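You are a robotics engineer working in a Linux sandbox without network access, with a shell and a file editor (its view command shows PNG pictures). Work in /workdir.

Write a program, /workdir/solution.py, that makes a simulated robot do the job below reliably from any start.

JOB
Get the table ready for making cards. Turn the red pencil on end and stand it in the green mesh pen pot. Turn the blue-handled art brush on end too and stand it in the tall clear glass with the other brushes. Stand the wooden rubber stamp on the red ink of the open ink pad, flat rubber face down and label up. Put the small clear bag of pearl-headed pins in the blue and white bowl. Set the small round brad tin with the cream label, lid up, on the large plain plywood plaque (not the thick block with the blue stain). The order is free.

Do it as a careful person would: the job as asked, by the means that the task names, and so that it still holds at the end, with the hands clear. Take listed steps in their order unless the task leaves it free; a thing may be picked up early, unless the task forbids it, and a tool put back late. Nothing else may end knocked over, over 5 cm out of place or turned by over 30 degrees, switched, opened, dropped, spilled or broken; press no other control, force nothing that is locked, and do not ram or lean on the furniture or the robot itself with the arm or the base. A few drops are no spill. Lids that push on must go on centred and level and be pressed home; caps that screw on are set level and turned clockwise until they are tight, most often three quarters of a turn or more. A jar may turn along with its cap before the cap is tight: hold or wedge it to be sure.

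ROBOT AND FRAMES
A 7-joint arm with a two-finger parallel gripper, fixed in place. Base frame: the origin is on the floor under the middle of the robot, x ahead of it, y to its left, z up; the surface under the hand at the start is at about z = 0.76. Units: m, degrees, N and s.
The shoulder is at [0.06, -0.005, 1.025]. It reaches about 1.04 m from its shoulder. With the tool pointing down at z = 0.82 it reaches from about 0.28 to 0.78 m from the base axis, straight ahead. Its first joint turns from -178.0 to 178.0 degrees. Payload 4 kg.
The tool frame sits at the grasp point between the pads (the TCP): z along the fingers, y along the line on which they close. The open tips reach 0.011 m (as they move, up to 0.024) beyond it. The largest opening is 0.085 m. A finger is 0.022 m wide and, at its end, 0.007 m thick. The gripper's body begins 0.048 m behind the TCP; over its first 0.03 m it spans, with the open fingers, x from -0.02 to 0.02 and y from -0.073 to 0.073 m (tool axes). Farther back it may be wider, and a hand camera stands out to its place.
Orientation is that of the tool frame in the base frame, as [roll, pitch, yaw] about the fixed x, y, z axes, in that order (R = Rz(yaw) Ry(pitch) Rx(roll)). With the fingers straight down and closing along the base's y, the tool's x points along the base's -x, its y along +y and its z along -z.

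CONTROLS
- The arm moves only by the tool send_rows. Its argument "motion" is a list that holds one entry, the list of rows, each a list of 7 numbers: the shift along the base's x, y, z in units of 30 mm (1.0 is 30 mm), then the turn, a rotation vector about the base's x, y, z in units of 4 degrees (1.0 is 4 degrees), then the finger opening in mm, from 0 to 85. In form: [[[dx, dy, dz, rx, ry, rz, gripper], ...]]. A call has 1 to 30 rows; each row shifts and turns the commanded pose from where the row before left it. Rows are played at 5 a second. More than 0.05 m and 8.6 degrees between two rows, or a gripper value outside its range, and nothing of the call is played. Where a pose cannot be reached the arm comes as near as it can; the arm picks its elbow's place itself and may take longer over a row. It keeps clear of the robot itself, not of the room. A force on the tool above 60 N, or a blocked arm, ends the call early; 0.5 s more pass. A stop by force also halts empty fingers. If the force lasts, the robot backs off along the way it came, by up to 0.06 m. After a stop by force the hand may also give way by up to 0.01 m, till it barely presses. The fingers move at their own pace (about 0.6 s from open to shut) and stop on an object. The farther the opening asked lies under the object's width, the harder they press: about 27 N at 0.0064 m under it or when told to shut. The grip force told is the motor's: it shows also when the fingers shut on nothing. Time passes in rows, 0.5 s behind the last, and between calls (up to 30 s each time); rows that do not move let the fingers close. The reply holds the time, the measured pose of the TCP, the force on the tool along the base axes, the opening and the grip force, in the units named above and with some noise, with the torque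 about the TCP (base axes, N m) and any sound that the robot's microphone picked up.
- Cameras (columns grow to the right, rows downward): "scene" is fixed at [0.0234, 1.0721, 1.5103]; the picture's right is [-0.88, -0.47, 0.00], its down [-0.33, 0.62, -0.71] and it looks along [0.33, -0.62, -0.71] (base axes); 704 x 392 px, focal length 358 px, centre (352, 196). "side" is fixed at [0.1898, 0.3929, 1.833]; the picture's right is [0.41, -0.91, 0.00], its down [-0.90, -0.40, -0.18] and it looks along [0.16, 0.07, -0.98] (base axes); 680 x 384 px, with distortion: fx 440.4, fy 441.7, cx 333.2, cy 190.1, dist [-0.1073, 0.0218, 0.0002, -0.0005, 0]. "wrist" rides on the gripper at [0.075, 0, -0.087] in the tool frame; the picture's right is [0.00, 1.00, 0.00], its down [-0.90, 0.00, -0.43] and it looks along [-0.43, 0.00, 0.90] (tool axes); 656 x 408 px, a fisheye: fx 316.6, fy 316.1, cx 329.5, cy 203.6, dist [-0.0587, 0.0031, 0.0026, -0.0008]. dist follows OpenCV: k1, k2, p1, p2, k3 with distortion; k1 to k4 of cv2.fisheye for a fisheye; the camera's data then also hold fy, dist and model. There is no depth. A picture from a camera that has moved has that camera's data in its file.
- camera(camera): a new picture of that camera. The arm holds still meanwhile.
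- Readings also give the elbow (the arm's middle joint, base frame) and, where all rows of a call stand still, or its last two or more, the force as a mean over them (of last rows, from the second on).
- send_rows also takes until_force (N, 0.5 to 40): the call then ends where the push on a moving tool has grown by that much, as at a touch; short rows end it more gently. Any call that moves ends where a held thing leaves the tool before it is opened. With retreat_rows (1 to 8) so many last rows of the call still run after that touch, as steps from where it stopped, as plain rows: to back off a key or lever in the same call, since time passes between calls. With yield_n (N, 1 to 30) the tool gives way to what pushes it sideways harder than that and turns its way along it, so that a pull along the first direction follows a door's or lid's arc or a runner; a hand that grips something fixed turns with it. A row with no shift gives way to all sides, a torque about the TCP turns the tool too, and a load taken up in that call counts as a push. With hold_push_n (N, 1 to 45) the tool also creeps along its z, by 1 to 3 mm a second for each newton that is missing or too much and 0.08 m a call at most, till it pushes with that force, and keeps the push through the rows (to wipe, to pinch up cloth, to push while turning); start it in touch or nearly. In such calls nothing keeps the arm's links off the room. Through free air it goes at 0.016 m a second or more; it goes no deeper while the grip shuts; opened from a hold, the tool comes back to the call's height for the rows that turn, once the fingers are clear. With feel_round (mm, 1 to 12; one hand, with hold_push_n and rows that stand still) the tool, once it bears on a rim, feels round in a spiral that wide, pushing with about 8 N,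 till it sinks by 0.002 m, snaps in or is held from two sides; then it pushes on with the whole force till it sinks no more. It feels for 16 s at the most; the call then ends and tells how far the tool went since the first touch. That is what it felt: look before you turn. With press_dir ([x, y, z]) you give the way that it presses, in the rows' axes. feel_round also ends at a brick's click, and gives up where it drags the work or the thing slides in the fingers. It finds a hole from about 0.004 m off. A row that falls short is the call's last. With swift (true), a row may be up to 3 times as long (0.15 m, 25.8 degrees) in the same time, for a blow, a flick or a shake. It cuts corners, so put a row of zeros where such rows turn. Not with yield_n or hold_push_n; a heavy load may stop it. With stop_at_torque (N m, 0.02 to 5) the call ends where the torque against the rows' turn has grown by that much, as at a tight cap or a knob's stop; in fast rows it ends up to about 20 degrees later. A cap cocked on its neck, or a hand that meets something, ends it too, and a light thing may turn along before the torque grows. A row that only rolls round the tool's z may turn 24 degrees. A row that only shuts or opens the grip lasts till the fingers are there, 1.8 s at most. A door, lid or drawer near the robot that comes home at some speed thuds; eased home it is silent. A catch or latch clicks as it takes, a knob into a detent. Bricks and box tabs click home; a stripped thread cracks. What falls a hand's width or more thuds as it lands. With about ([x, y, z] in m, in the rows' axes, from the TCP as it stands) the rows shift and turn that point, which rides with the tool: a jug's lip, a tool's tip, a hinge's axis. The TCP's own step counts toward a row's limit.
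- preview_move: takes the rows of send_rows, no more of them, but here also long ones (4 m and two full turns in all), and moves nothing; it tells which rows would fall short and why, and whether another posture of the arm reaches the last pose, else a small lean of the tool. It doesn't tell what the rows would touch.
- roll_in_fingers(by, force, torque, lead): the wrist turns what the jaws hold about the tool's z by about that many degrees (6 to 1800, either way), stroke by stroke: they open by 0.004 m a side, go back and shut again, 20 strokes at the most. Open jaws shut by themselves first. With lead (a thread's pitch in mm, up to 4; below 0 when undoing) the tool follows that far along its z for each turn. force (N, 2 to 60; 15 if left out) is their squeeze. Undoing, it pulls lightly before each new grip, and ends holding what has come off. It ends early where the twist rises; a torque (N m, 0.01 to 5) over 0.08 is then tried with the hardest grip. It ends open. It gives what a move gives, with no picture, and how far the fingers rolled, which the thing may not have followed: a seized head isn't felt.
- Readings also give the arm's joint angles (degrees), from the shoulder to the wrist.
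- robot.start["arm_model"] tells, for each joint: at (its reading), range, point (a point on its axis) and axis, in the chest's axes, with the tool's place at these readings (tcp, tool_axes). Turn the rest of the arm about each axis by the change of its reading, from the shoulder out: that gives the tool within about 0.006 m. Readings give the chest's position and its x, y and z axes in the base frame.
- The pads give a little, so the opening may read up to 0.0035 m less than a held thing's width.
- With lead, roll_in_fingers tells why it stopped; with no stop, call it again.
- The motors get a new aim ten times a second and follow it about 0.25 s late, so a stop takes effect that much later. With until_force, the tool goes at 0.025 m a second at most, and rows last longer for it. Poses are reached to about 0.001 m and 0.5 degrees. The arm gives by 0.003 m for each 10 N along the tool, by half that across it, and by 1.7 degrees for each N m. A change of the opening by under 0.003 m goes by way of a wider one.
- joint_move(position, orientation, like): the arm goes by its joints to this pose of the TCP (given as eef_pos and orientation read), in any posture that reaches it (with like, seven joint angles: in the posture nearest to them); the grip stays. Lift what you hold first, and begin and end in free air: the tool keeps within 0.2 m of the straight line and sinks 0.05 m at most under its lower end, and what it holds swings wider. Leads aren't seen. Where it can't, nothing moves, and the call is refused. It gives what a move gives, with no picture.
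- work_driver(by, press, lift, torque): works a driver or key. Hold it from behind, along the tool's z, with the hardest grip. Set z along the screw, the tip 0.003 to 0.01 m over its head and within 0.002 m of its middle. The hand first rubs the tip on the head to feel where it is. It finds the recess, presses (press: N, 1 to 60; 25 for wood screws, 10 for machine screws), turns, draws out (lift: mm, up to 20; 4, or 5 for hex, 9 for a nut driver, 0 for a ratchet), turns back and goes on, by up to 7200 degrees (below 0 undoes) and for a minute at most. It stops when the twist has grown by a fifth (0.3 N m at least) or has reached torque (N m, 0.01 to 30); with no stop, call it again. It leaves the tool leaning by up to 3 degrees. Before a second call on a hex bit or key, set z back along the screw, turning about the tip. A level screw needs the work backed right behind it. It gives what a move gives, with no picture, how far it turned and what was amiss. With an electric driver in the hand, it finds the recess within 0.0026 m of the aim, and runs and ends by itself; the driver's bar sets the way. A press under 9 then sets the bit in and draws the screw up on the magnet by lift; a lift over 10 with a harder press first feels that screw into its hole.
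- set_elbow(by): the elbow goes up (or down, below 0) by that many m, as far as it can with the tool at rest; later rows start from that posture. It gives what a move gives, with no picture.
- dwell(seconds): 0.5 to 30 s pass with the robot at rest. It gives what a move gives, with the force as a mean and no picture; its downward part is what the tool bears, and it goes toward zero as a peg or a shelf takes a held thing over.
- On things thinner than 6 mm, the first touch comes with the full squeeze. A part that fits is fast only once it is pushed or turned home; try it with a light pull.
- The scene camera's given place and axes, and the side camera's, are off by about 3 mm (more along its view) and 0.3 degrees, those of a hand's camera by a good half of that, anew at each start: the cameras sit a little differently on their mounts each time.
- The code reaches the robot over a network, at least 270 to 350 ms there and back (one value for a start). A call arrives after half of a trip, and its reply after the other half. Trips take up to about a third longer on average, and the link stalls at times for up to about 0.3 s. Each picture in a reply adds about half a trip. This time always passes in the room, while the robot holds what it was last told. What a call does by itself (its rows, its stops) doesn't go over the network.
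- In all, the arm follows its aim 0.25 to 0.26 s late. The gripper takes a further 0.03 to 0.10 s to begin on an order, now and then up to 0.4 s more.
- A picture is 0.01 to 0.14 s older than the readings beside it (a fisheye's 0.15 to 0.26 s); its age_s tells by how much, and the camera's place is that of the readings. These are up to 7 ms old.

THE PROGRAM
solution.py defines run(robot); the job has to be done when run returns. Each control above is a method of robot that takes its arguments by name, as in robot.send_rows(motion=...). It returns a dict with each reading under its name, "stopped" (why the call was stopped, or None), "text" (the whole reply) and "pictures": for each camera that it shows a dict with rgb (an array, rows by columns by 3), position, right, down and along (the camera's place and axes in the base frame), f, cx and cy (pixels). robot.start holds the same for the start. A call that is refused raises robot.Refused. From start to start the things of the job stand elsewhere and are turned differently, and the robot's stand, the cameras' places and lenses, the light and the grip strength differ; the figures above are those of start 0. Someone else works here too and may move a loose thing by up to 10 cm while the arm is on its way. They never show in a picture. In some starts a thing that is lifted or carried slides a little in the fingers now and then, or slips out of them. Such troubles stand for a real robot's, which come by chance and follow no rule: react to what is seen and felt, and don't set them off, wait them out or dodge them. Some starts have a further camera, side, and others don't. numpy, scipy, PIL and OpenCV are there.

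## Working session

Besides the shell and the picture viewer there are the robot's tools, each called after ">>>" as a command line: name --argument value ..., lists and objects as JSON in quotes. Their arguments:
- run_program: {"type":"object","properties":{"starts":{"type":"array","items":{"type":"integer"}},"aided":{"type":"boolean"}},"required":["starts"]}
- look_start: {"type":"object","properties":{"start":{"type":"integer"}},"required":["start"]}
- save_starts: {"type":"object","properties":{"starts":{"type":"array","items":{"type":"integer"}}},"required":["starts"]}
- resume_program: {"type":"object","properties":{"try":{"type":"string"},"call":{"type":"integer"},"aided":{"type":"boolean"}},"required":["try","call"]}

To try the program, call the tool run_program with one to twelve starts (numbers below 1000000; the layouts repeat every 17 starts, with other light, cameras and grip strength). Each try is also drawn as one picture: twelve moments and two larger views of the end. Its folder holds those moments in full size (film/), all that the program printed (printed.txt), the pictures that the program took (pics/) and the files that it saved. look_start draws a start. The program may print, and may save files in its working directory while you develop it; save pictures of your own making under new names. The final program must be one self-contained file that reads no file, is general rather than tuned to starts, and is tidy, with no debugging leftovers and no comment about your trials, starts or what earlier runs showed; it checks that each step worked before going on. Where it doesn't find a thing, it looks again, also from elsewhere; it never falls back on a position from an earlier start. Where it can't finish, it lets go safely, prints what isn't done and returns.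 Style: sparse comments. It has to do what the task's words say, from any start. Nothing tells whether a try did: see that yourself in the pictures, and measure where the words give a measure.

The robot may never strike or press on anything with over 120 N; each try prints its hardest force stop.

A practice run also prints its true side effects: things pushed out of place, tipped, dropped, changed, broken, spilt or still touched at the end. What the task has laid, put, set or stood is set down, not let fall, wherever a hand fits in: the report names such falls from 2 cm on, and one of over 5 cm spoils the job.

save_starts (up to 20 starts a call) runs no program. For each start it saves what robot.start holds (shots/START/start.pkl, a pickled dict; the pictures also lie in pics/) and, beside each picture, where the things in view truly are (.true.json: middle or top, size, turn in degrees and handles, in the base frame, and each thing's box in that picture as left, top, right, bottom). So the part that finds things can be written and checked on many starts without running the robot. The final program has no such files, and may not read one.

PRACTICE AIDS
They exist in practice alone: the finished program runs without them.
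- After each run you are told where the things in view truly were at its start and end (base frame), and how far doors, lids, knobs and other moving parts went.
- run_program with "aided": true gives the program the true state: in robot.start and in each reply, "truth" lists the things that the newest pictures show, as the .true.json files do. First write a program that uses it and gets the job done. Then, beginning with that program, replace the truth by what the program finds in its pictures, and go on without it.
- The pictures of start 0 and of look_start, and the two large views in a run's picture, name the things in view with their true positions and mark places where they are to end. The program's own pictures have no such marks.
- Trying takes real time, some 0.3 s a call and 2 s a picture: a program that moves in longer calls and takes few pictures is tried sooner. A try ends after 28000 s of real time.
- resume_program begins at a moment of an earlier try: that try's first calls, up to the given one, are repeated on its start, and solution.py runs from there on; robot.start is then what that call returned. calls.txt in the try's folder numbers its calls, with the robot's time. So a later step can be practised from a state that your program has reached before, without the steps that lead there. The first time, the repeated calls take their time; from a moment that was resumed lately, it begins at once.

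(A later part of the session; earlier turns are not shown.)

```bash
cd /workdir; ls; cat build.sh; wc -l src/*.py; ls runs
```

```text
build.sh
build_aided.sh
camtrue.pkl
data.py
dbg.py
ev.py
layouts.py
mock.py
mont.py
pics
runs
shots
solution.py
src
src_bak1
src_bak2
src_bak3
src_bak4
start0
sub.py
t1.py
t10.py
t11.py
t12.py
t13.py
t14.py
t15.py
t16.py
t17.py
t18.py
t19.py
t2.py
t20.py
t21.py
t22.py
t23.py
t24.py
t25.py
t26.py
t27.py
t28.py
t29.py
t3.py
t30.py
t31.py
t32.py
t33.py
t34.py
t35.py
t36.py
t37.py
t38.py
t39.py
t4.py
t40.py
t41.py
t42.py
t43.py
t44.py
t5.py
t6.py
t6b.py
t7.py
t8.py
t9.py
v
vis.py
#!/bin/bash
# build.sh dev | final
cd /workdir
F="src/a_geometry.py src/b_view.py src/c_things.py src/c_eyes.py src/d_pilot.py src/e_plan.py src/f_job.py"
if [ "$1" = dev ]; then cat $F src/x_dev.py > solution.py; else cat $F | grep -v '# dev$' > solution.py; fi
python3 -c "import solution" && wc -l solution.py && date
  363 src/a_geometry.py
  140 src/b_view.py
  397 src/c_eyes.py
  121 src/c_things.py
   88 src/d_pilot.py
  162 src/e_plan.py
  452 src/f_job.py
   25 src/x_dev.py
   32 src/x_fallen_probe.py
    8 src/x_probe.py
   44 src/x_truth_eyes.py
 1832 total
002_start0
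003_start3
004_start0
005_start0
006_start15
006_start3
007_start1
007_start2
008_start1
009_start1
010_start1
010_start20
010_start38
010_start56
011_start102
011_start108
011_start109
011_start110
011_start111
011_start112
011_start113
011_start114
011_start115
011_start116
011_start117
011_start118
012_start204
012_start207
012_start219
013_start221
013_start225
013_start229
013_start232
013_start236
013_start237
014_start257
014_start261
014_start262
014_start264
014_start265
014_start267
014_start268
014_start269
015_start37
015_start41
015_start42
015_start43
016_start36
016_start39
016_start45
017_start53
017_start57
017_start62
017_start66
018_start306
018_start307
018_start308
018_start309
018_start310
018_start311
```

```bash
cd /workdir; cat src/a_geometry.py src/b_view.py
```

```text
"""Gets the table ready for making cards: stamp, tin, bag, brush and pencil go to their places.

A pose of the tool is [x, y, z, head, tilt, side]: head is the bearing of the hand camera, tilt
leans the fingers toward that bearing, side leans them across it (metres and degrees).
"""
from collections import Counter
from contextlib import suppress
from copy import copy
from dataclasses import dataclass, field, replace
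from functools import lru_cache
from itertools import cycle, islice, product

import cv2
import numpy as np
from scipy.spatial import cKDTree
from scipy.spatial.transform import Rotation

TABLE = 0.76
UP = np.array([0.0, 0.0, 1.0])
SHOULDER = np.array([0.06, 0.0, 1.025])
CAMERA = np.array([0.075, 0.0, -0.087])
OPEN = 0.085


class Trouble(Exception):
    """A step did not work; the thing is looked for again and the step is tried anew."""


class FellShort(Trouble):
    """The arm's joints did not allow a move."""


class NoWay(Trouble):
    """No free way was found for a move."""


# ---------------------------------------------------------------- geometry

def wrap(angle, period=360.0):
    return (angle + period / 2) % period - period / 2


def bearing(v):
    v = np.asarray(v)
    return np.degrees(np.arctan2(v[..., 1], v[..., 0]))


def outward(p):
    return bearing(np.asarray(p)[..., :2] - SHOULDER[:2])


def level(angle):
    a = np.radians(angle)
    return np.stack([np.cos(a), np.sin(a), np.zeros_like(a)], -1)


def unit(v):
    return v / np.linalg.norm(v, axis=-1, keepdims=True)


def spin(angle):
    return Rotation.from_euler("z", angle, degrees=True).as_matrix()


def axes(pose):
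    pose = np.asarray(pose, float)
    euler = np.stack([pose[..., 5] + 180, -pose[..., 4], pose[..., 3]], -1).reshape(-1, 3)
    return Rotation.from_euler("xyz", euler, degrees=True).as_matrix().reshape(pose.shape[:-1] + (3, 3))


def pose_of(position, matrix):
    roll, pitch, yaw = Rotation.from_matrix(matrix).as_euler("xyz", degrees=True).T
    return np.concatenate([position, np.stack([yaw, -pitch, wrap(roll - 180)], -1)], -1)


def pose_with(local, place, head, tilt, side=0.0):
    """The pose that brings the point `local` of the tool frame to `place`."""
    pose = np.array([0, 0, 0, head, tilt, side], float)
    pose[:3] = place - axes(pose) @ local
    return pose


def shifted(pose, by):
    return np.asarray(pose) + np.r_[by, 0, 0, 0]


def to_base(pose, local):
    pose = np.asarray(pose)
    return pose[..., None, :3] + local @ np.swapaxes(axes(pose), -1, -2)


def to_tool(pose, points):
    return (points - pose[:3]) @ axes(pose)


def ring(radius, z, count=None):
    count = count or max(8, int(radius * 1300))
    return radius * level(np.arange(count) * 360 / count) + z * UP


def line(a, b, step=0.005):
    return np.linspace(a, b, int(np.linalg.norm(np.subtract(b, a)) / step) + 2)


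def sheet(length, width, z, step=0.005):
    x, y = np.meshgrid(line(-length / 2, length / 2, step), line(-width / 2, width / 2, step))
    return np.column_stack([x.ravel(), y.ravel(), np.full(x.size, z)])


def sampled(waypoints, step=0.04, turn=7.5):
    """Poses along straight legs between the waypoints, without the first one."""
    out = []
    for a, b in zip(waypoints[:-1], waypoints[1:]):
        n = int(np.ceil(max(np.linalg.norm(b[:3] - a[:3]) / step, np.linalg.norm(b[3:] - a[3:]) / turn, 1e-6)))
        out += list(np.linspace(a, b, n + 1)[1:])
    return np.array(out)


# ---------------------------------------------------------------- the arm and the hand

class Arm:
    """Kinematics of the arm, for many postures at once."""

    def __init__(self, start):
        model = start["arm_model"]
        chest, chest_axes = np.array(start["chest position"]), np.array(start["chest axes"])
        self.home = np.radians(model["at"])
        self.low, self.high = np.radians(model["range"]).T
        self.points = chest + np.array(model["point"]) @ chest_axes
        self.axes = unit(np.array(model["axis"]) @ chest_axes)
        self.tcp = chest + np.array(model["tcp"]) @ chest_axes
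        self.tool = Rotation.from_euler("xyz", start["orientation"], degrees=True).as_matrix()

    def forward(self, q):
        turn, shift = np.tile(np.eye(3), (len(q), 1, 1)), np.zeros((len(q), 3))
        points, directions = [], []
        for i, (point, axis) in enumerate(zip(self.points, self.axes)):
            points.append(turn @ point + shift)
            directions.append(turn @ axis)
            turn = turn @ Rotation.from_rotvec(np.outer(q[:, i] - self.home[i], axis)).as_matrix()
            shift = points[-1] - turn @ point
        return turn @ self.tcp + shift, turn @ self.tool, np.stack(points, 1), np.stack(directions, 1)

    def guess(self, poses, flip):
        """An elbow-up posture; `flip` chooses between the two ways that the wrist can bend."""
        upper, fore, hand = 0.421, 0.314, 0.31
        goal = axes(poses)
        wrist = poses[:, :3] - hand * goal[:, :, 2] - SHOULDER
        span = np.clip(np.linalg.norm(wrist, axis=1), 0.25, upper + fore - 0.005)
        q = np.zeros((len(poses), 7))
        q[:, 0] = np.arctan2(wrist[:, 1], wrist[:, 0])
        q[:, 3] = np.arccos((span ** 2 - upper ** 2 - fore ** 2) / (2 * upper * fore))
        q[:, 1] = (np.arctan2(np.hypot(wrist[:, 0], wrist[:, 1]), wrist[:, 2])
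                   - np.arctan2(fore * np.sin(q[:, 3]), upper + fore * np.cos(q[:, 3])))
        _, straight, _, directions = self.forward(q)
        roll, bend = directions[:, 4], directions[:, 5]
        basis = np.stack([np.cross(bend, roll), bend, roll], -1)
        rest = np.swapaxes(basis, 1, 2) @ goal @ np.swapaxes(straight, 1, 2) @ basis
        sign = -1 if flip else 1
        q[:, 4] = np.arctan2(sign * rest[:, 1, 2], sign * rest[:, 0, 2])
        q[:, 5] = sign * np.arccos(np.clip(rest[:, 2, 2], -1, 1))
        q[:, 6] = np.arctan2(sign * rest[:, 2, 1], -sign * rest[:, 2, 0])
        return q

    def solve(self, poses, q, rounds=25):
        """Returns postures near q and their room to the joint limits (degrees; below 0 if unreached)."""
        goal = axes(poses)
        ease = np.radians([25, 25, 25, 20, 25, 20, 25])
        q = np.clip(q, self.low, self.high)
        for i in range(rounds + 1):
            position, matrix, points, directions = self.forward(q)
            error = np.hstack([poses[:, :3] - position,
                               0.3 * Rotation.from_matrix(goal @ np.swapaxes(matrix, 1, 2)).as_rotvec()])
            if i == rounds:
                break
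            jac = np.concatenate([np.cross(directions, position[:, None] - points), 0.3 * directions], 2)
            pull = np.maximum(self.low + ease - q, 0) - np.maximum(q - self.high + ease, 0)
            pull[:, 2] -= 0.1 * q[:, 2]
            pull *= 0.4 * (i < rounds - 3)
            left = error - np.einsum("nij,ni->nj", jac, pull)
            step = pull + (jac @ np.linalg.solve(np.swapaxes(jac, 1, 2) @ jac + 3e-4 * np.eye(6), left[..., None]))[..., 0]
            q = np.clip(q + np.clip(step, -0.3, 0.3), self.low, self.high)
        room = np.degrees(np.minimum(q - self.low, self.high - q))
        room[:, 3] = np.minimum(room[:, 3], np.degrees(q[:, 3]) - 14)
        return q, np.where(np.linalg.norm(error, axis=1) < 0.003, room.min(1), -1.0)

    def follow(self, stages, flip):
        """For each chain of poses: the postures at its two ends, and the least room along it."""
        first, room = self.solve(stages[0], self.guess(stages[0], flip))
        last = first
        for poses in stages[1:]:
            last, more = self.solve(poses, last, 12)
            room = np.minimum(room, more)
        return first, last, np.minimum(room, 25 - 0.02 * np.degrees(np.abs(first[:, 4])))

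    def postures(self, stages):
        """As follow, with the wrist bent the way that leaves more room."""
        one, other = self.follow(stages, False), self.follow(stages, True)
        better = other[2] > one[2]
        return [np.where(better, b.T, a.T).T for a, b in zip(one, other)]

    def room_along(self, q, routes):
        """The least room to the joint limits along each route, starting from the posture q."""
        paths = [sampled(route, 0.01, 2.0) for route in routes]
        stages = np.stack([path[np.linspace(0, len(path) - 1, 36).astype(int)] for path in paths], 1)
        q, least = np.tile(q, (len(routes), 1)), np.inf
        for poses in stages[1:]:
            q, room = self.solve(poses, q, 7)
            least = np.minimum(least, room)
        return least

    def forearm(self, q):
        points = self.forward(q)[2]
        return points[:, None, 5] + np.linspace(0, 1, 8)[:, None] * (points[:, None, 3] - points[:, None, 5])


def tip_reach(width):
    """How far the finger tips stand beyond the TCP."""
    return np.sqrt(0.0575 ** 2 - (0.037 - (OPEN - width) / 2) ** 2) - 0.033


@lru_cache(maxsize=64)
def hand_balls(width):
    """The hand as balls [x, y, z, radius] in the tool frame."""
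    tip, half, shut = tip_reach(width), width / 2, 1 - width / OPEN
    knuckle = np.array([0.062 - 0.007 * shut, -0.087 + 0.024 * shut])
    joint = np.array([half + 0.0255, tip - 0.051])
    pivot = np.array([half + 0.0075, tip - 0.0445])
    pad = np.array([half + 0.0037, tip - 0.0037])
    parts = [(pad, pad - [0, 0.032], (-0.0073, 0, 0.0073), 0.0039),
             (pad + [0.006, -0.018], joint, (-0.007, 0, 0.007), 0.007),
             (joint, knuckle, (-0.007, 0.007), 0.008),
             (knuckle, (0.03, -0.083), (-0.007, 0.007), 0.009),
             (pivot, (0.013, -0.077), (-0.013, 0, 0.013), 0.007)]
    balls = [[x, s * y, z, r] for a, b, xs, r in parts for y, z in line(a, b, 1.5 * r) for x in xs for s in (-1, 1)]
    balls += [[x, y, -0.085, 0.022] for x in (-0.012, 0.012) for y in (-0.022, 0, 0.022)]
    balls += [[0, 0, -0.115, 0.043]] + [[0, 0, z, 0.048] for z in np.arange(-0.15, -0.32, -0.032)]
    balls += [[0.083, 0, -0.104, 0.03], [0.05, 0, -0.12, 0.02]]
    balls += [[0.06, y, -0.155, 0.022] for y in (-0.03, 0, 0.03)]
    return np.array(balls)


class Obstacles:
    """Things to keep clear of; those that tip easily get a margin."""

    def __init__(self, things):
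        groups = {}
        for thing in things:
            groups.setdefault(0.008 * (thing.name in ("glass", "pot")), []).append(thing.points())
        self.trees = {margin: cKDTree(np.vstack(points)) for margin, points in groups.items()}

    def gaps(self, points):
        gaps = np.full(points.shape[:-1], 0.13)
        for margin, tree in self.trees.items():
            gaps = np.minimum(gaps, tree.query(points, distance_upper_bound=0.14)[0] - margin)
        return gaps


def clearance(poses, balls, obstacles):
    """The least gap between the balls and the obstacles at each pose, up to 0.08 m."""
    return np.minimum((obstacles.gaps(to_base(poses, balls[:, :3])) - balls[:, 3]).min(-1), 0.08)


def lowest(poses, balls):
    return (to_base(poses, balls[:, :3])[..., 2] - balls[:, 3]).min(-1)


class Room:
    """Finds ways for the hand, with what it holds, between the things on the table."""

    def __init__(self, balls, obstacles, far):
        self.balls, self.obstacles, self.far = balls, obstacles, far

    def crowding(self, waypoints, least, floor):
        """How closely a way passes by things; None if it is under `floor` or nearer than `least` (at start, at end)."""
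        poses = sampled(waypoints, 0.025, 8.0)
        if lowest(poses, self.balls).min() < floor:
            return None
        gaps = clearance(poses, self.balls, self.obstacles)
        return np.maximum(0.055 - gaps, 0).sum() if (gaps >= np.linspace(*least, len(gaps) + 1)[1:]).all() else None

    def gate(self, pose, height, inward):
        """The pose raised to a height and drawn toward the robot, if the way there is free."""
        gate = shifted(pose, max(0, height - pose[2]) * UP - inward * level(outward(pose)))
        gap = clearance(pose[None], self.balls, self.obstacles)[0]
        least = min(0.02, gap - 0.002) if inward else min(0.003, gap - 0.006)
        return None if self.crowding([pose, gate], (least, least), 0) is None else gate

    def routes(self, start, goal):
        """Free ways of straight legs, the shortest first; some turn the hand on the spot, near the robot."""
        ends = np.array([start, goal])
        turn = goal[3] - start[3]
        rounds = [0, -np.copysign(360, turn)][:1 + (abs(turn) > 20)]
        least = np.minimum(0.024, clearance(ends, self.balls, self.obstacles)) - 0.004
        floor = min(TABLE + 0.035, lowest(ends, self.balls).min()) - 0.004
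        crowding = self.crowding(ends, least, floor)
        found = [] if crowding is None else [(len(sampled(ends)) + 40 * crowding, list(ends))]
        across = level(bearing(goal - start) + 90)
        radius = np.linalg.norm(ends[:, :2] - SHOULDER[:2], axis=1).mean()
        for lift, inward in product((0, 0.04, 0.08, 0.13, 0.19, 0.26), (0, 0.1)):
            height = max(start[2], goal[2]) + lift
            leave, arrive = self.gate(start, height, inward), self.gate(goal, height, inward)
            if leave is None or arrive is None:
                continue
            for more in rounds:
                extra = np.array([0, 0, 0, more, 0, 0])
                middle = (leave + arrive + extra) / 2
                vias = [[np.r_[(SHOULDER + (radius - inward) * level(outward(middle)) + bow * across)[:2], middle[2:]]]
                        for bow in (0, -0.1, 0.1)]
                if abs(turn + more) > 60 and not inward:
                    spots = [(SHOULDER + 0.42 * level(outward(end)))[:2] for end in ends]
                    vias += [[np.r_[spot, leave[2:]], np.r_[spot, arrive[2:]] + extra] for spot in spots]
                for via in vias:
                    route = [start, leave, *via, arrive + extra, goal + extra]
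                    crowding = self.crowding(route[1:-1], (0.02, 0.02), TABLE + 0.03)
                    if crowding is not None:
                        found.append((len(sampled(route)) + 40 * crowding, route))
        return [route for _, route in sorted(found, key=lambda item: item[0])]

    def gates(self, arm, pose, q):
        """Poses high over the given one from which the arm reaches it in a straight line, with their postures."""
        poses = [self.gate(pose, height, inward) for height in (1.0, 1.08, 1.16, 1.24) for inward in (0, 0.1, 0.2)]
        poses = np.unique([p for p in poses if p is not None] + [pose], axis=0)
        postures, fits = np.tile(q, (len(poses), 1)), True
        for part in (0.25, 0.5, 0.75, 1.0):
            postures, room = arm.solve(pose + part * (poses - pose), postures, 10)
            fits = fits & (room > 2)
        fits |= (poses == pose).all(1)
        return list(zip(poses[fits], postures[fits]))

    def legs(self, arm, corners):
        """Cuts a way through the postures into nearly straight joint moves; None unless it is high and free."""
        legs = []
        for a, b in zip(corners[:-1], corners[1:]):
            postures = np.linspace(a, b, 31)
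            poses = pose_of(*arm.forward(postures)[:2])
            x, _, z = to_base(poses, self.balls[:, :3]).T
            if (lowest(poses, self.balls).min() < TABLE + 0.14 or x[z < 1.25].max(initial=0) > self.far + 0.08
                    or poses[:, 0].min() < 0.1 or poses[:, 2].max() > 1.45
                    or clearance(poses, self.balls, self.obstacles).min() < 0.055):
                return None
            for count in (1, 2, 3, 5, 6):
                parts = [poses[i:i + 30 // count + 1, :3] for i in range(0, 30, 30 // count)]
                if all(cKDTree(line(p[0], p[-1])).query(p)[0].max() < 0.16
                       and p[:, 2].min() > min(p[0, 2], p[-1, 2]) - 0.035 for p in parts):
                    break
            legs += list(zip(poses, postures))[30 // count::30 // count]
        return legs

    def swings(self, arm, start, q, goal, then):
        """Free ways that change the arm's posture high over the table: where to leave, and the joint moves."""
        chains = [arm.follow([np.array([p]) for p in (goal, *then)], flip) for flip in (False, True)]
        enough = np.clip(max(room[0] for _, _, room in chains), 0, 10)
        arrivals = [gate for first, _, room in chains if room[0] >= enough for gate in self.gates(arm, goal, first[0])]
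        pairs = sorted(product(self.gates(arm, start, q), arrivals),
                       key=lambda pair: np.abs(pair[0][1] - pair[1][1]).max()
                       + 3 * np.linalg.norm(pair[0][0] - start) + 3 * np.linalg.norm(pair[1][0] - goal))
        for straighten, ((leave, first), (_, last)) in product((False, True), pairs):
            folded = np.radians([np.clip(outward(leave), 0, 40), -15, 0, 125])
            between = [np.r_[folded, p[4], np.copysign(0.2, p[5]), p[6]] for p in (first, last)] if straighten else []
            legs = self.legs(arm, [first, *between, last])
            if legs:
                yield leave, legs


# ---------------------------------------------------------------- pictures

def ramp(value, start, end):
    return np.clip((value - start) / (end - start), 0, 1).astype(np.float32)


def blur(image, sigma):
    return cv2.GaussianBlur(image.astype(np.float32), (0, 0), sigma)


def closed(image, size):
    return cv2.morphologyEx(image, cv2.MORPH_CLOSE, cv2.getStructuringElement(cv2.MORPH_ELLIPSE, (size, size)))


class View:
    """A picture of the hand camera: its geometry, and maps from 0 to 1 of what each pixel looks like."""

    def __init__(self, picture, pose, width, error):
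        self.pose = pose
        self.position = picture["position"] + axes(pose) @ error
        self.matrix = np.array([picture["right"], picture["down"], picture["along"]], np.float32)
        self.focal = np.array([picture["f"], picture["fy"]], np.float32)
        self.centre = np.array([picture["cx"], picture["cy"]], np.float32)
        self.bend = np.array([*picture["dist"][::-1], 1], np.float32)
        rgb = blur(np.asarray(picture["rgb"]), 0.6) + 4
        hand = hand_balls(round(min(width, OPEN), 3))
        hand = hand[(hand[:, 2] > -0.1) & (hand[:, 0] < 0.03)]
        self.lens = np.hypot(*(np.indices(rgb.shape[:2]).T - self.centre[::-1]).T) < 0.99 * self.focal[0]
        self.free, centres = self.lens.astype(np.float32), to_base(pose, hand[:, :3])
        for pixel, radius in zip(self.project(centres).astype(int), self.pixels_across(hand[:, 3] + 0.0025, centres)):
            cv2.circle(self.free, pixel.tolist(), int(radius), 0, -1)
        burnt = ramp(rgb, 238, 252)
        rgb = self.restored(rgb, burnt)
        self.maps = self.classify(rgb / self.white(rgb), burnt)

    def project(self, points):
        local = (points - self.position).astype(np.float32) @ self.matrix.T
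        across = np.hypot(local[..., 0], local[..., 1]) + 1e-9
        angle = np.minimum(np.arctan2(across, local[..., 2]), 1.4)
        bent = angle * np.polyval(self.bend, angle ** 2)
        return local[..., :2] * (bent / across)[..., None] * self.focal + self.centre

    def pixels_across(self, size, places):
        return (self.focal[0] * size / np.linalg.norm(places - self.position, axis=-1)).astype(int) + 1

    def behind(self, points):
        """The same view, without the pixels that a thing with these points hides."""
        view, outline = copy(self), cv2.convexHull(self.project(points).astype(np.int32))
        view.free = cv2.fillConvexPoly(self.free.copy(), outline, 0)
        cv2.polylines(view.free, [outline], True, 0, int(self.pixels_across(0.013, points.mean(0))))
        return view

    def of_hand(self, **maps):
        """The same view with other maps, and with the hand not left out."""
        view = copy(self)
        view.free, view.maps = self.lens.astype(np.float32), maps
        return view

    def restored(self, rgb, burnt):
        """The picture with its overexposed channels raised, by the tint that the table has where it is shaded."""
        pixels = rgb[::3, ::3][self.free[::3, ::3] > 0]
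        pixels = pixels[pixels.mean(1) > 0.7 * np.percentile(pixels.mean(1), 85)]
        tints = pixels / pixels.mean(1, keepdims=True)
        shaded = (pixels.max(1) < 250) & (np.abs(tints - np.median(tints, axis=0)).max(1) < 0.11)
        if shaded.sum() < 100:
            return rgb
        tint = np.median(tints[shaded], axis=0)
        return rgb + burnt ** 2 * ((rgb / tint).max(2, keepdims=True) * tint - rgb)

    def white(self, rgb):
        """The colour that the bare table has, or would have, at each pixel."""
        small, free = rgb[2::4, 2::4], self.free[2::4, 2::4] > 0
        light = small.mean(2)
        tint = small / light[..., None]
        table = free & (light > 0.7 * np.percentile(light[free], 85))
        usual = np.median(small[table], axis=0)
        white = usual
        for slack in (0.09, 0.05):
            near = table & (np.abs(tint - white / white.mean(-1, keepdims=True)).max(2) < slack)
            white = (blur(small * near[..., None], 14) + 0.02 * usual) / (blur(near, 14)[..., None] + 0.02)
        return cv2.resize(white.astype(np.float32), rgb.shape[1::-1])

    @staticmethod
    def classify(colour, burnt):
        """The maps, from the colours relative to the table's; `burnt` marks the channels that are overexposed."""
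        r, g, b = np.moveaxis(np.log(colour), 2, 0)
        light = colour.mean(2)
        warm, cool = r - g, b - g
        wood = (ramp(-cool, 0.1, 0.22) * np.maximum(ramp(warm, 0.02, 0.09), burnt[..., 0])
                * ramp(warm + cool, 0.12, 0) * ramp(light, 0.22, 0.36))
        line = 1 - light / closed(light, 9)
        spot = 1 - light / closed(light, 25)
        tinge = b - r
        blue, blue_line = ramp(tinge, 0.15, 0.55), ramp(tinge + closed(-tinge, 9), 0.02, 0.15)
        cream = np.maximum(ramp(-tinge, 0.03, 0.12) * ramp(light, 0.5, 0.7), burnt[..., :2].min(2))
        glare = ramp(light, 1.05, 1.2)
        return {"light": ramp(light, 0, 1.2),
                "red": ramp(warm + np.minimum(cool, 0), 0.08, 0.45),
                "green": ramp(g - np.maximum(r, b), 0.08, 0.35),
                "blue": blue,
                "deep blue": ramp(tinge, 0, 1.3),
                "blue line": blue_line,
                "rim": np.maximum(blue, blue_line * ramp(tinge, -0.03, 0.03)),
                "wood": wood,
                "cream": cream,
                "label": np.maximum(cream, glare),
                "print": np.maximum(ramp(line * (1 + closed(burnt.min(2), 9)), 0.03, 0.4), 0.15 * glare),
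                "dark": ramp(light, 0.62, 0.35),
                "line": ramp(line, 0.03, 0.4),
                "spot": ramp(spot, 0.1, 0.5),
                "plain": ramp(np.abs(warm) + np.abs(cool), 0.16, 0.08) * ramp(light, 0.5, 0.65) * ramp(line, 0.12, 0.05)}

    def worth(self, places):
        """How finely the picture shows each place; 0 for places well outside it."""
        way = places - self.position
        distance = np.linalg.norm(way, axis=1)
        inside = (np.abs(self.project(places) - self.centre) < self.centre + 0.08 * self.focal / distance[:, None]).all(1)
        return inside * np.abs(way[:, 2]) / distance ** 4


def read(views, kind, points, frames):
    """The mean of a map over a thing's points, and the share of them in sight, for each frame (origin, axes)."""
    means, shares = [], []
    for origins, matrices in zip(*(np.array_split(part, 1 + len(part) // 8000) for part in frames)):
        world = origins[:, None] + points @ np.swapaxes(matrices, 1, 2)
        total, weight, seen = np.zeros(len(world)), np.full(len(world), 1e-9), np.zeros(world.shape[:2], bool)
        for view in views:
            worth = view.worth(world.mean(1))
            near = worth > 0
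            if near.any():
                pixels = view.project(world[near])
                free = cv2.remap(view.free, pixels, None, cv2.INTER_LINEAR) > 0.99
                total[near] += worth[near] * (free * cv2.remap(view.maps[kind], pixels, None, cv2.INTER_LINEAR)).sum(1)
                weight[near] += worth[near] * free.sum(1)
                seen[near] |= free
        means.append(total / weight)
        shares.append(seen.mean(1))
    return np.concatenate(means), np.concatenate(shares)
```

```bash
cd /workdir; cat src/c_things.py src/d_pilot.py
```

```text
# ---------------------------------------------------------------- the things

HEIGHT = {"stamp": 0.028, "pad": 0.014, "tin": 0.022, "plaque": 0.009, "bag": 0.046, "bowl": 0.06,
          "brush": 0.01, "glass": 0.15, "pencil": 0.008, "pot": 0.098}
LENGTH = {"brush": 0.225, "pencil": 0.172}
FLOOR = {"pad": 0.014, "plaque": 0.009, "bowl": 0.022, "glass": 0.013, "pot": 0.004}
PLACE = {"stamp": "pad", "tin": "plaque", "bag": "bowl", "brush": "glass", "pencil": "pot"}


def block(length, width, height):
    return np.vstack([sheet(length, width, z) for z in line(0.002, height, 0.01)])


def cup(bottom, top, height):
    return np.vstack([ring(bottom + (top - bottom) * z / height, z) for z in line(0, height, 0.007)])


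def rod(name):
    return line([-LENGTH[name] / 2, 0, HEIGHT[name] / 2], [LENGTH[name] / 2, 0, HEIGHT[name] / 2])


def tumbled(points, form):
    turn, height = BAG_LIES[form]
    return Rotation.from_euler("x", turn, degrees=True).apply(points - 0.023 * UP) + height * UP


BAG = np.vstack([block(0.062, 0.06, 0.012), block(0.062, 0.012, 0.046) + [0, 0.024, 0]])
# The ways that the bag can lie: its turn about its x, and the height of its middle.
BAG_LIES = {"bag": (0, 0.023), "bag on its back": (-87, 0.029), "bag on its face": (145, 0.002)}
# Surface points in each thing's own frame: the origin is under its middle, x runs along its length
# (toward the bristles of the brush and the point of the pencil).
SHAPE = {"stamp": block(0.062, 0.032, 0.028), "plaque": block(0.12, 0.08, 0.009),
         "pad": np.vstack([block(0.11, 0.072, 0.016), sheet(0.11, 0.072, 0.008) + [0, 0.072, 0]]),
         "tin": np.vstack([cup(0.034, 0.036, 0.022), cup(0.01, 0.024, 0.022)]),
         **{form: tumbled(BAG, form) for form in BAG_LIES},
         "bowl": np.vstack([ring(r, 0.008 + 0.052 * (r / 0.064) ** 2.6) for r in line(0.008, 0.064, 0.002)]),
         "glass": cup(0.026, 0.032, 0.15), "pot": cup(0.038, 0.04, 0.098),
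         "brush": rod("brush"), "pencil": rod("pencil"),
         "stamp on its side": block(0.062, 0.028, 0.032), "stamp on its back": block(0.062, 0.032, 0.028)}
# A fallen stamp has its rubber up or toward y; this is what a quarter turn toward y makes of it.
ROLLED = {"stamp on its side": "stamp", "stamp on its back": "stamp on its side"}
# The room that the brushes in the glass may take up, till they have been looked at.
CROWN = cup(0.03, 0.042, 0.09) + 0.15 * UP


def middle_of(form):
    return SHAPE[form][:, 2].max() / 2 * UP


@dataclass
class Thing:
    """A thing on the table; its form is its name, with how it lies if it has fallen over."""
    form: str
    at: np.ndarray
    yaw: float = 0.0
    score: float = 1.0
    seen: float = 1.0
    sharp: float = 1.0
    contents: np.ndarray = field(default_factory=lambda: np.zeros((0, 3)))

    @property
    def name(self):
        return self.form.split()[0]

    def spot(self):
        return np.r_[self.at, self.yaw]

    def place(self, local):
        return self.at + local @ spin(self.yaw).T

    def local(self, points):
        return (points - self.at) @ spin(self.yaw)

    def points(self):
        return np.vstack([self.place(SHAPE[self.form]), self.at + self.contents])

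    def apart(self, other):
        return np.linalg.norm((self.place(SHAPE[self.form]) - other.place(SHAPE[self.form]))[:, :2], axis=1).max()


@dataclass
class Hold:
    """Where a held thing's frame sits in the tool frame."""
    form: str
    at: np.ndarray
    matrix: np.ndarray
    width: float

    @property
    def name(self):
        return self.form.split()[0]

    @classmethod
    def taking(cls, thing, pose, width):
        return cls(thing.form, to_tool(pose, thing.at), axes(pose).T @ spin(thing.yaw), width)

    def rolled(self):
        """The same hold, in the frame that the thing has after a quarter turn toward standing."""
        form, matrix = ROLLED[self.form], self.matrix @ Rotation.from_euler("x", 90, degrees=True).as_matrix()
        return Hold(form, self.place(middle_of(self.form)) - matrix @ middle_of(form), matrix, self.width)

    def place(self, local):
        return self.at + local @ self.matrix.T

    def balls(self):
        points = SHAPE[self.form]
        points = points[::max(1, len(points) // 60)]
        return np.column_stack([self.place(points), np.full(len(points), 0.005)])

    def points(self, pose):
        return to_base(pose, self.place(SHAPE[self.form]))

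    def frame(self, pose):
        return to_base(pose, self.at[None])[0], axes(pose) @ self.matrix

    def pose_for(self, local, place, matrix):
        """The pose that turns the thing to `matrix` and brings its point `local` to `place`."""
        turn = matrix @ self.matrix.T
        return pose_of(place - turn @ self.place(local), turn)


# ---------------------------------------------------------------- moving

class Pilot:
    """Moves the hand and keeps the latest readings."""

    def __init__(self, robot):
        self.robot = robot
        self.arm = Arm(robot.start)
        self.aim = OPEN
        self.note(robot.start)

    def note(self, reply):
        if "eef_pos" in reply:
            matrix = Rotation.from_euler("xyz", reply["orientation"], degrees=True).as_matrix()
            self.pose = pose_of(reply["eef_pos"], matrix)
            self.width = reply["grip_width"]
            self.force, self.time = np.array(reply["ft_force"]), reply.get('time_s')  # dev
            self.q = np.radians(reply["joint angles"])
        return reply.get("stopped")

    def rows(self, poses):
        poses = np.vstack([self.pose, poses])
        matrices = axes(poses)
        turns = Rotation.from_matrix(matrices[1:] @ np.swapaxes(matrices[:-1], 1, 2)).as_rotvec(degrees=True)
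        return np.column_stack([np.diff(poses[:, :3], axis=0) / 0.03, turns / 4,
                                np.full(len(turns), 1000 * self.aim)]).tolist()

    def play(self, poses, **options):
        """Follows the poses; returns why it stopped early, if it did."""
        for part in np.array_split(poses, -(-len(poses) // 30)):
            reply = self.robot.send_rows(motion=[self.rows(part)], **options)
            stopped = self.note(reply)
            if stopped:
                return stopped
            if "out of reach" in reply["text"] or np.linalg.norm(self.pose[:3] - part[-1, :3]) > 0.02:
                print('DBG', len(part), part[-1].round(4), self.pose.round(4), reply['text'])  # dev
                raise FellShort("the arm fell short")
        return None

    def near(self, goal):
        goal = np.array(goal, float)
        goal[3] = self.pose[3] + wrap(goal[3] - self.pose[3])
        return goal

    def follow(self, poses):
        stopped = self.play(poses)
        if stopped:
            raise Trouble(f"a move was stopped ({stopped})")

    def move(self, *goals, step=0.03, turn=6.0):
        self.follow(sampled([self.pose] + [self.near(goal) for goal in goals], step, turn))

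    def feel(self, goal, force=4.0, step=0.004):
        """Moves toward the goal until something is touched, and tells whether it was."""
        stopped = self.play(sampled([self.pose, self.near(goal)], step, 3.0), until_force=force)
        if stopped: print('     feel:', stopped, (self.pose - self.near(goal))[:3].round(4), self.force)  # dev
        return bool(stopped)

    def land(self, goal, force):
        """Lowers the hand till it touches near the goal; returns how far above the goal that was, or None."""
        touched = self.feel(shifted(goal, 0.005 * UP), force + 1) or self.feel(shifted(goal, -0.014 * UP), force, 0.0012)
        return self.pose[2] - goal[2] if touched else None

    def fingers(self, width, rows=1):
        aims = np.linspace(self.width, width, rows + 1)[1:]
        self.aim = width
        self.note(self.robot.send_rows(motion=[[[0, 0, 0, 0, 0, 0, 1000 * min(w, OPEN)] for w in aims]]))

    def reaches(self, waypoints):
        poses = sampled([self.pose] + list(waypoints), 0.12, 25.0)
        try:
            return "fall short" not in self.robot.preview_move(motion=[self.rows(poses)])["text"]
        except self.robot.Refused:
            return False

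    def jump(self, pose, q):
        orientation = Rotation.from_matrix(axes(pose)).as_euler("xyz", degrees=True)
        try:
            stopped = self.note(self.robot.joint_move(position=pose[:3].tolist(), orientation=orientation.tolist(),
                                                      like=np.degrees(q).tolist()))
        except self.robot.Refused:
            print('DBG refused', sys.exc_info()[1])  # dev
            return False
        if stopped:
            raise Trouble(f"a move was stopped ({stopped})")
        return True
```

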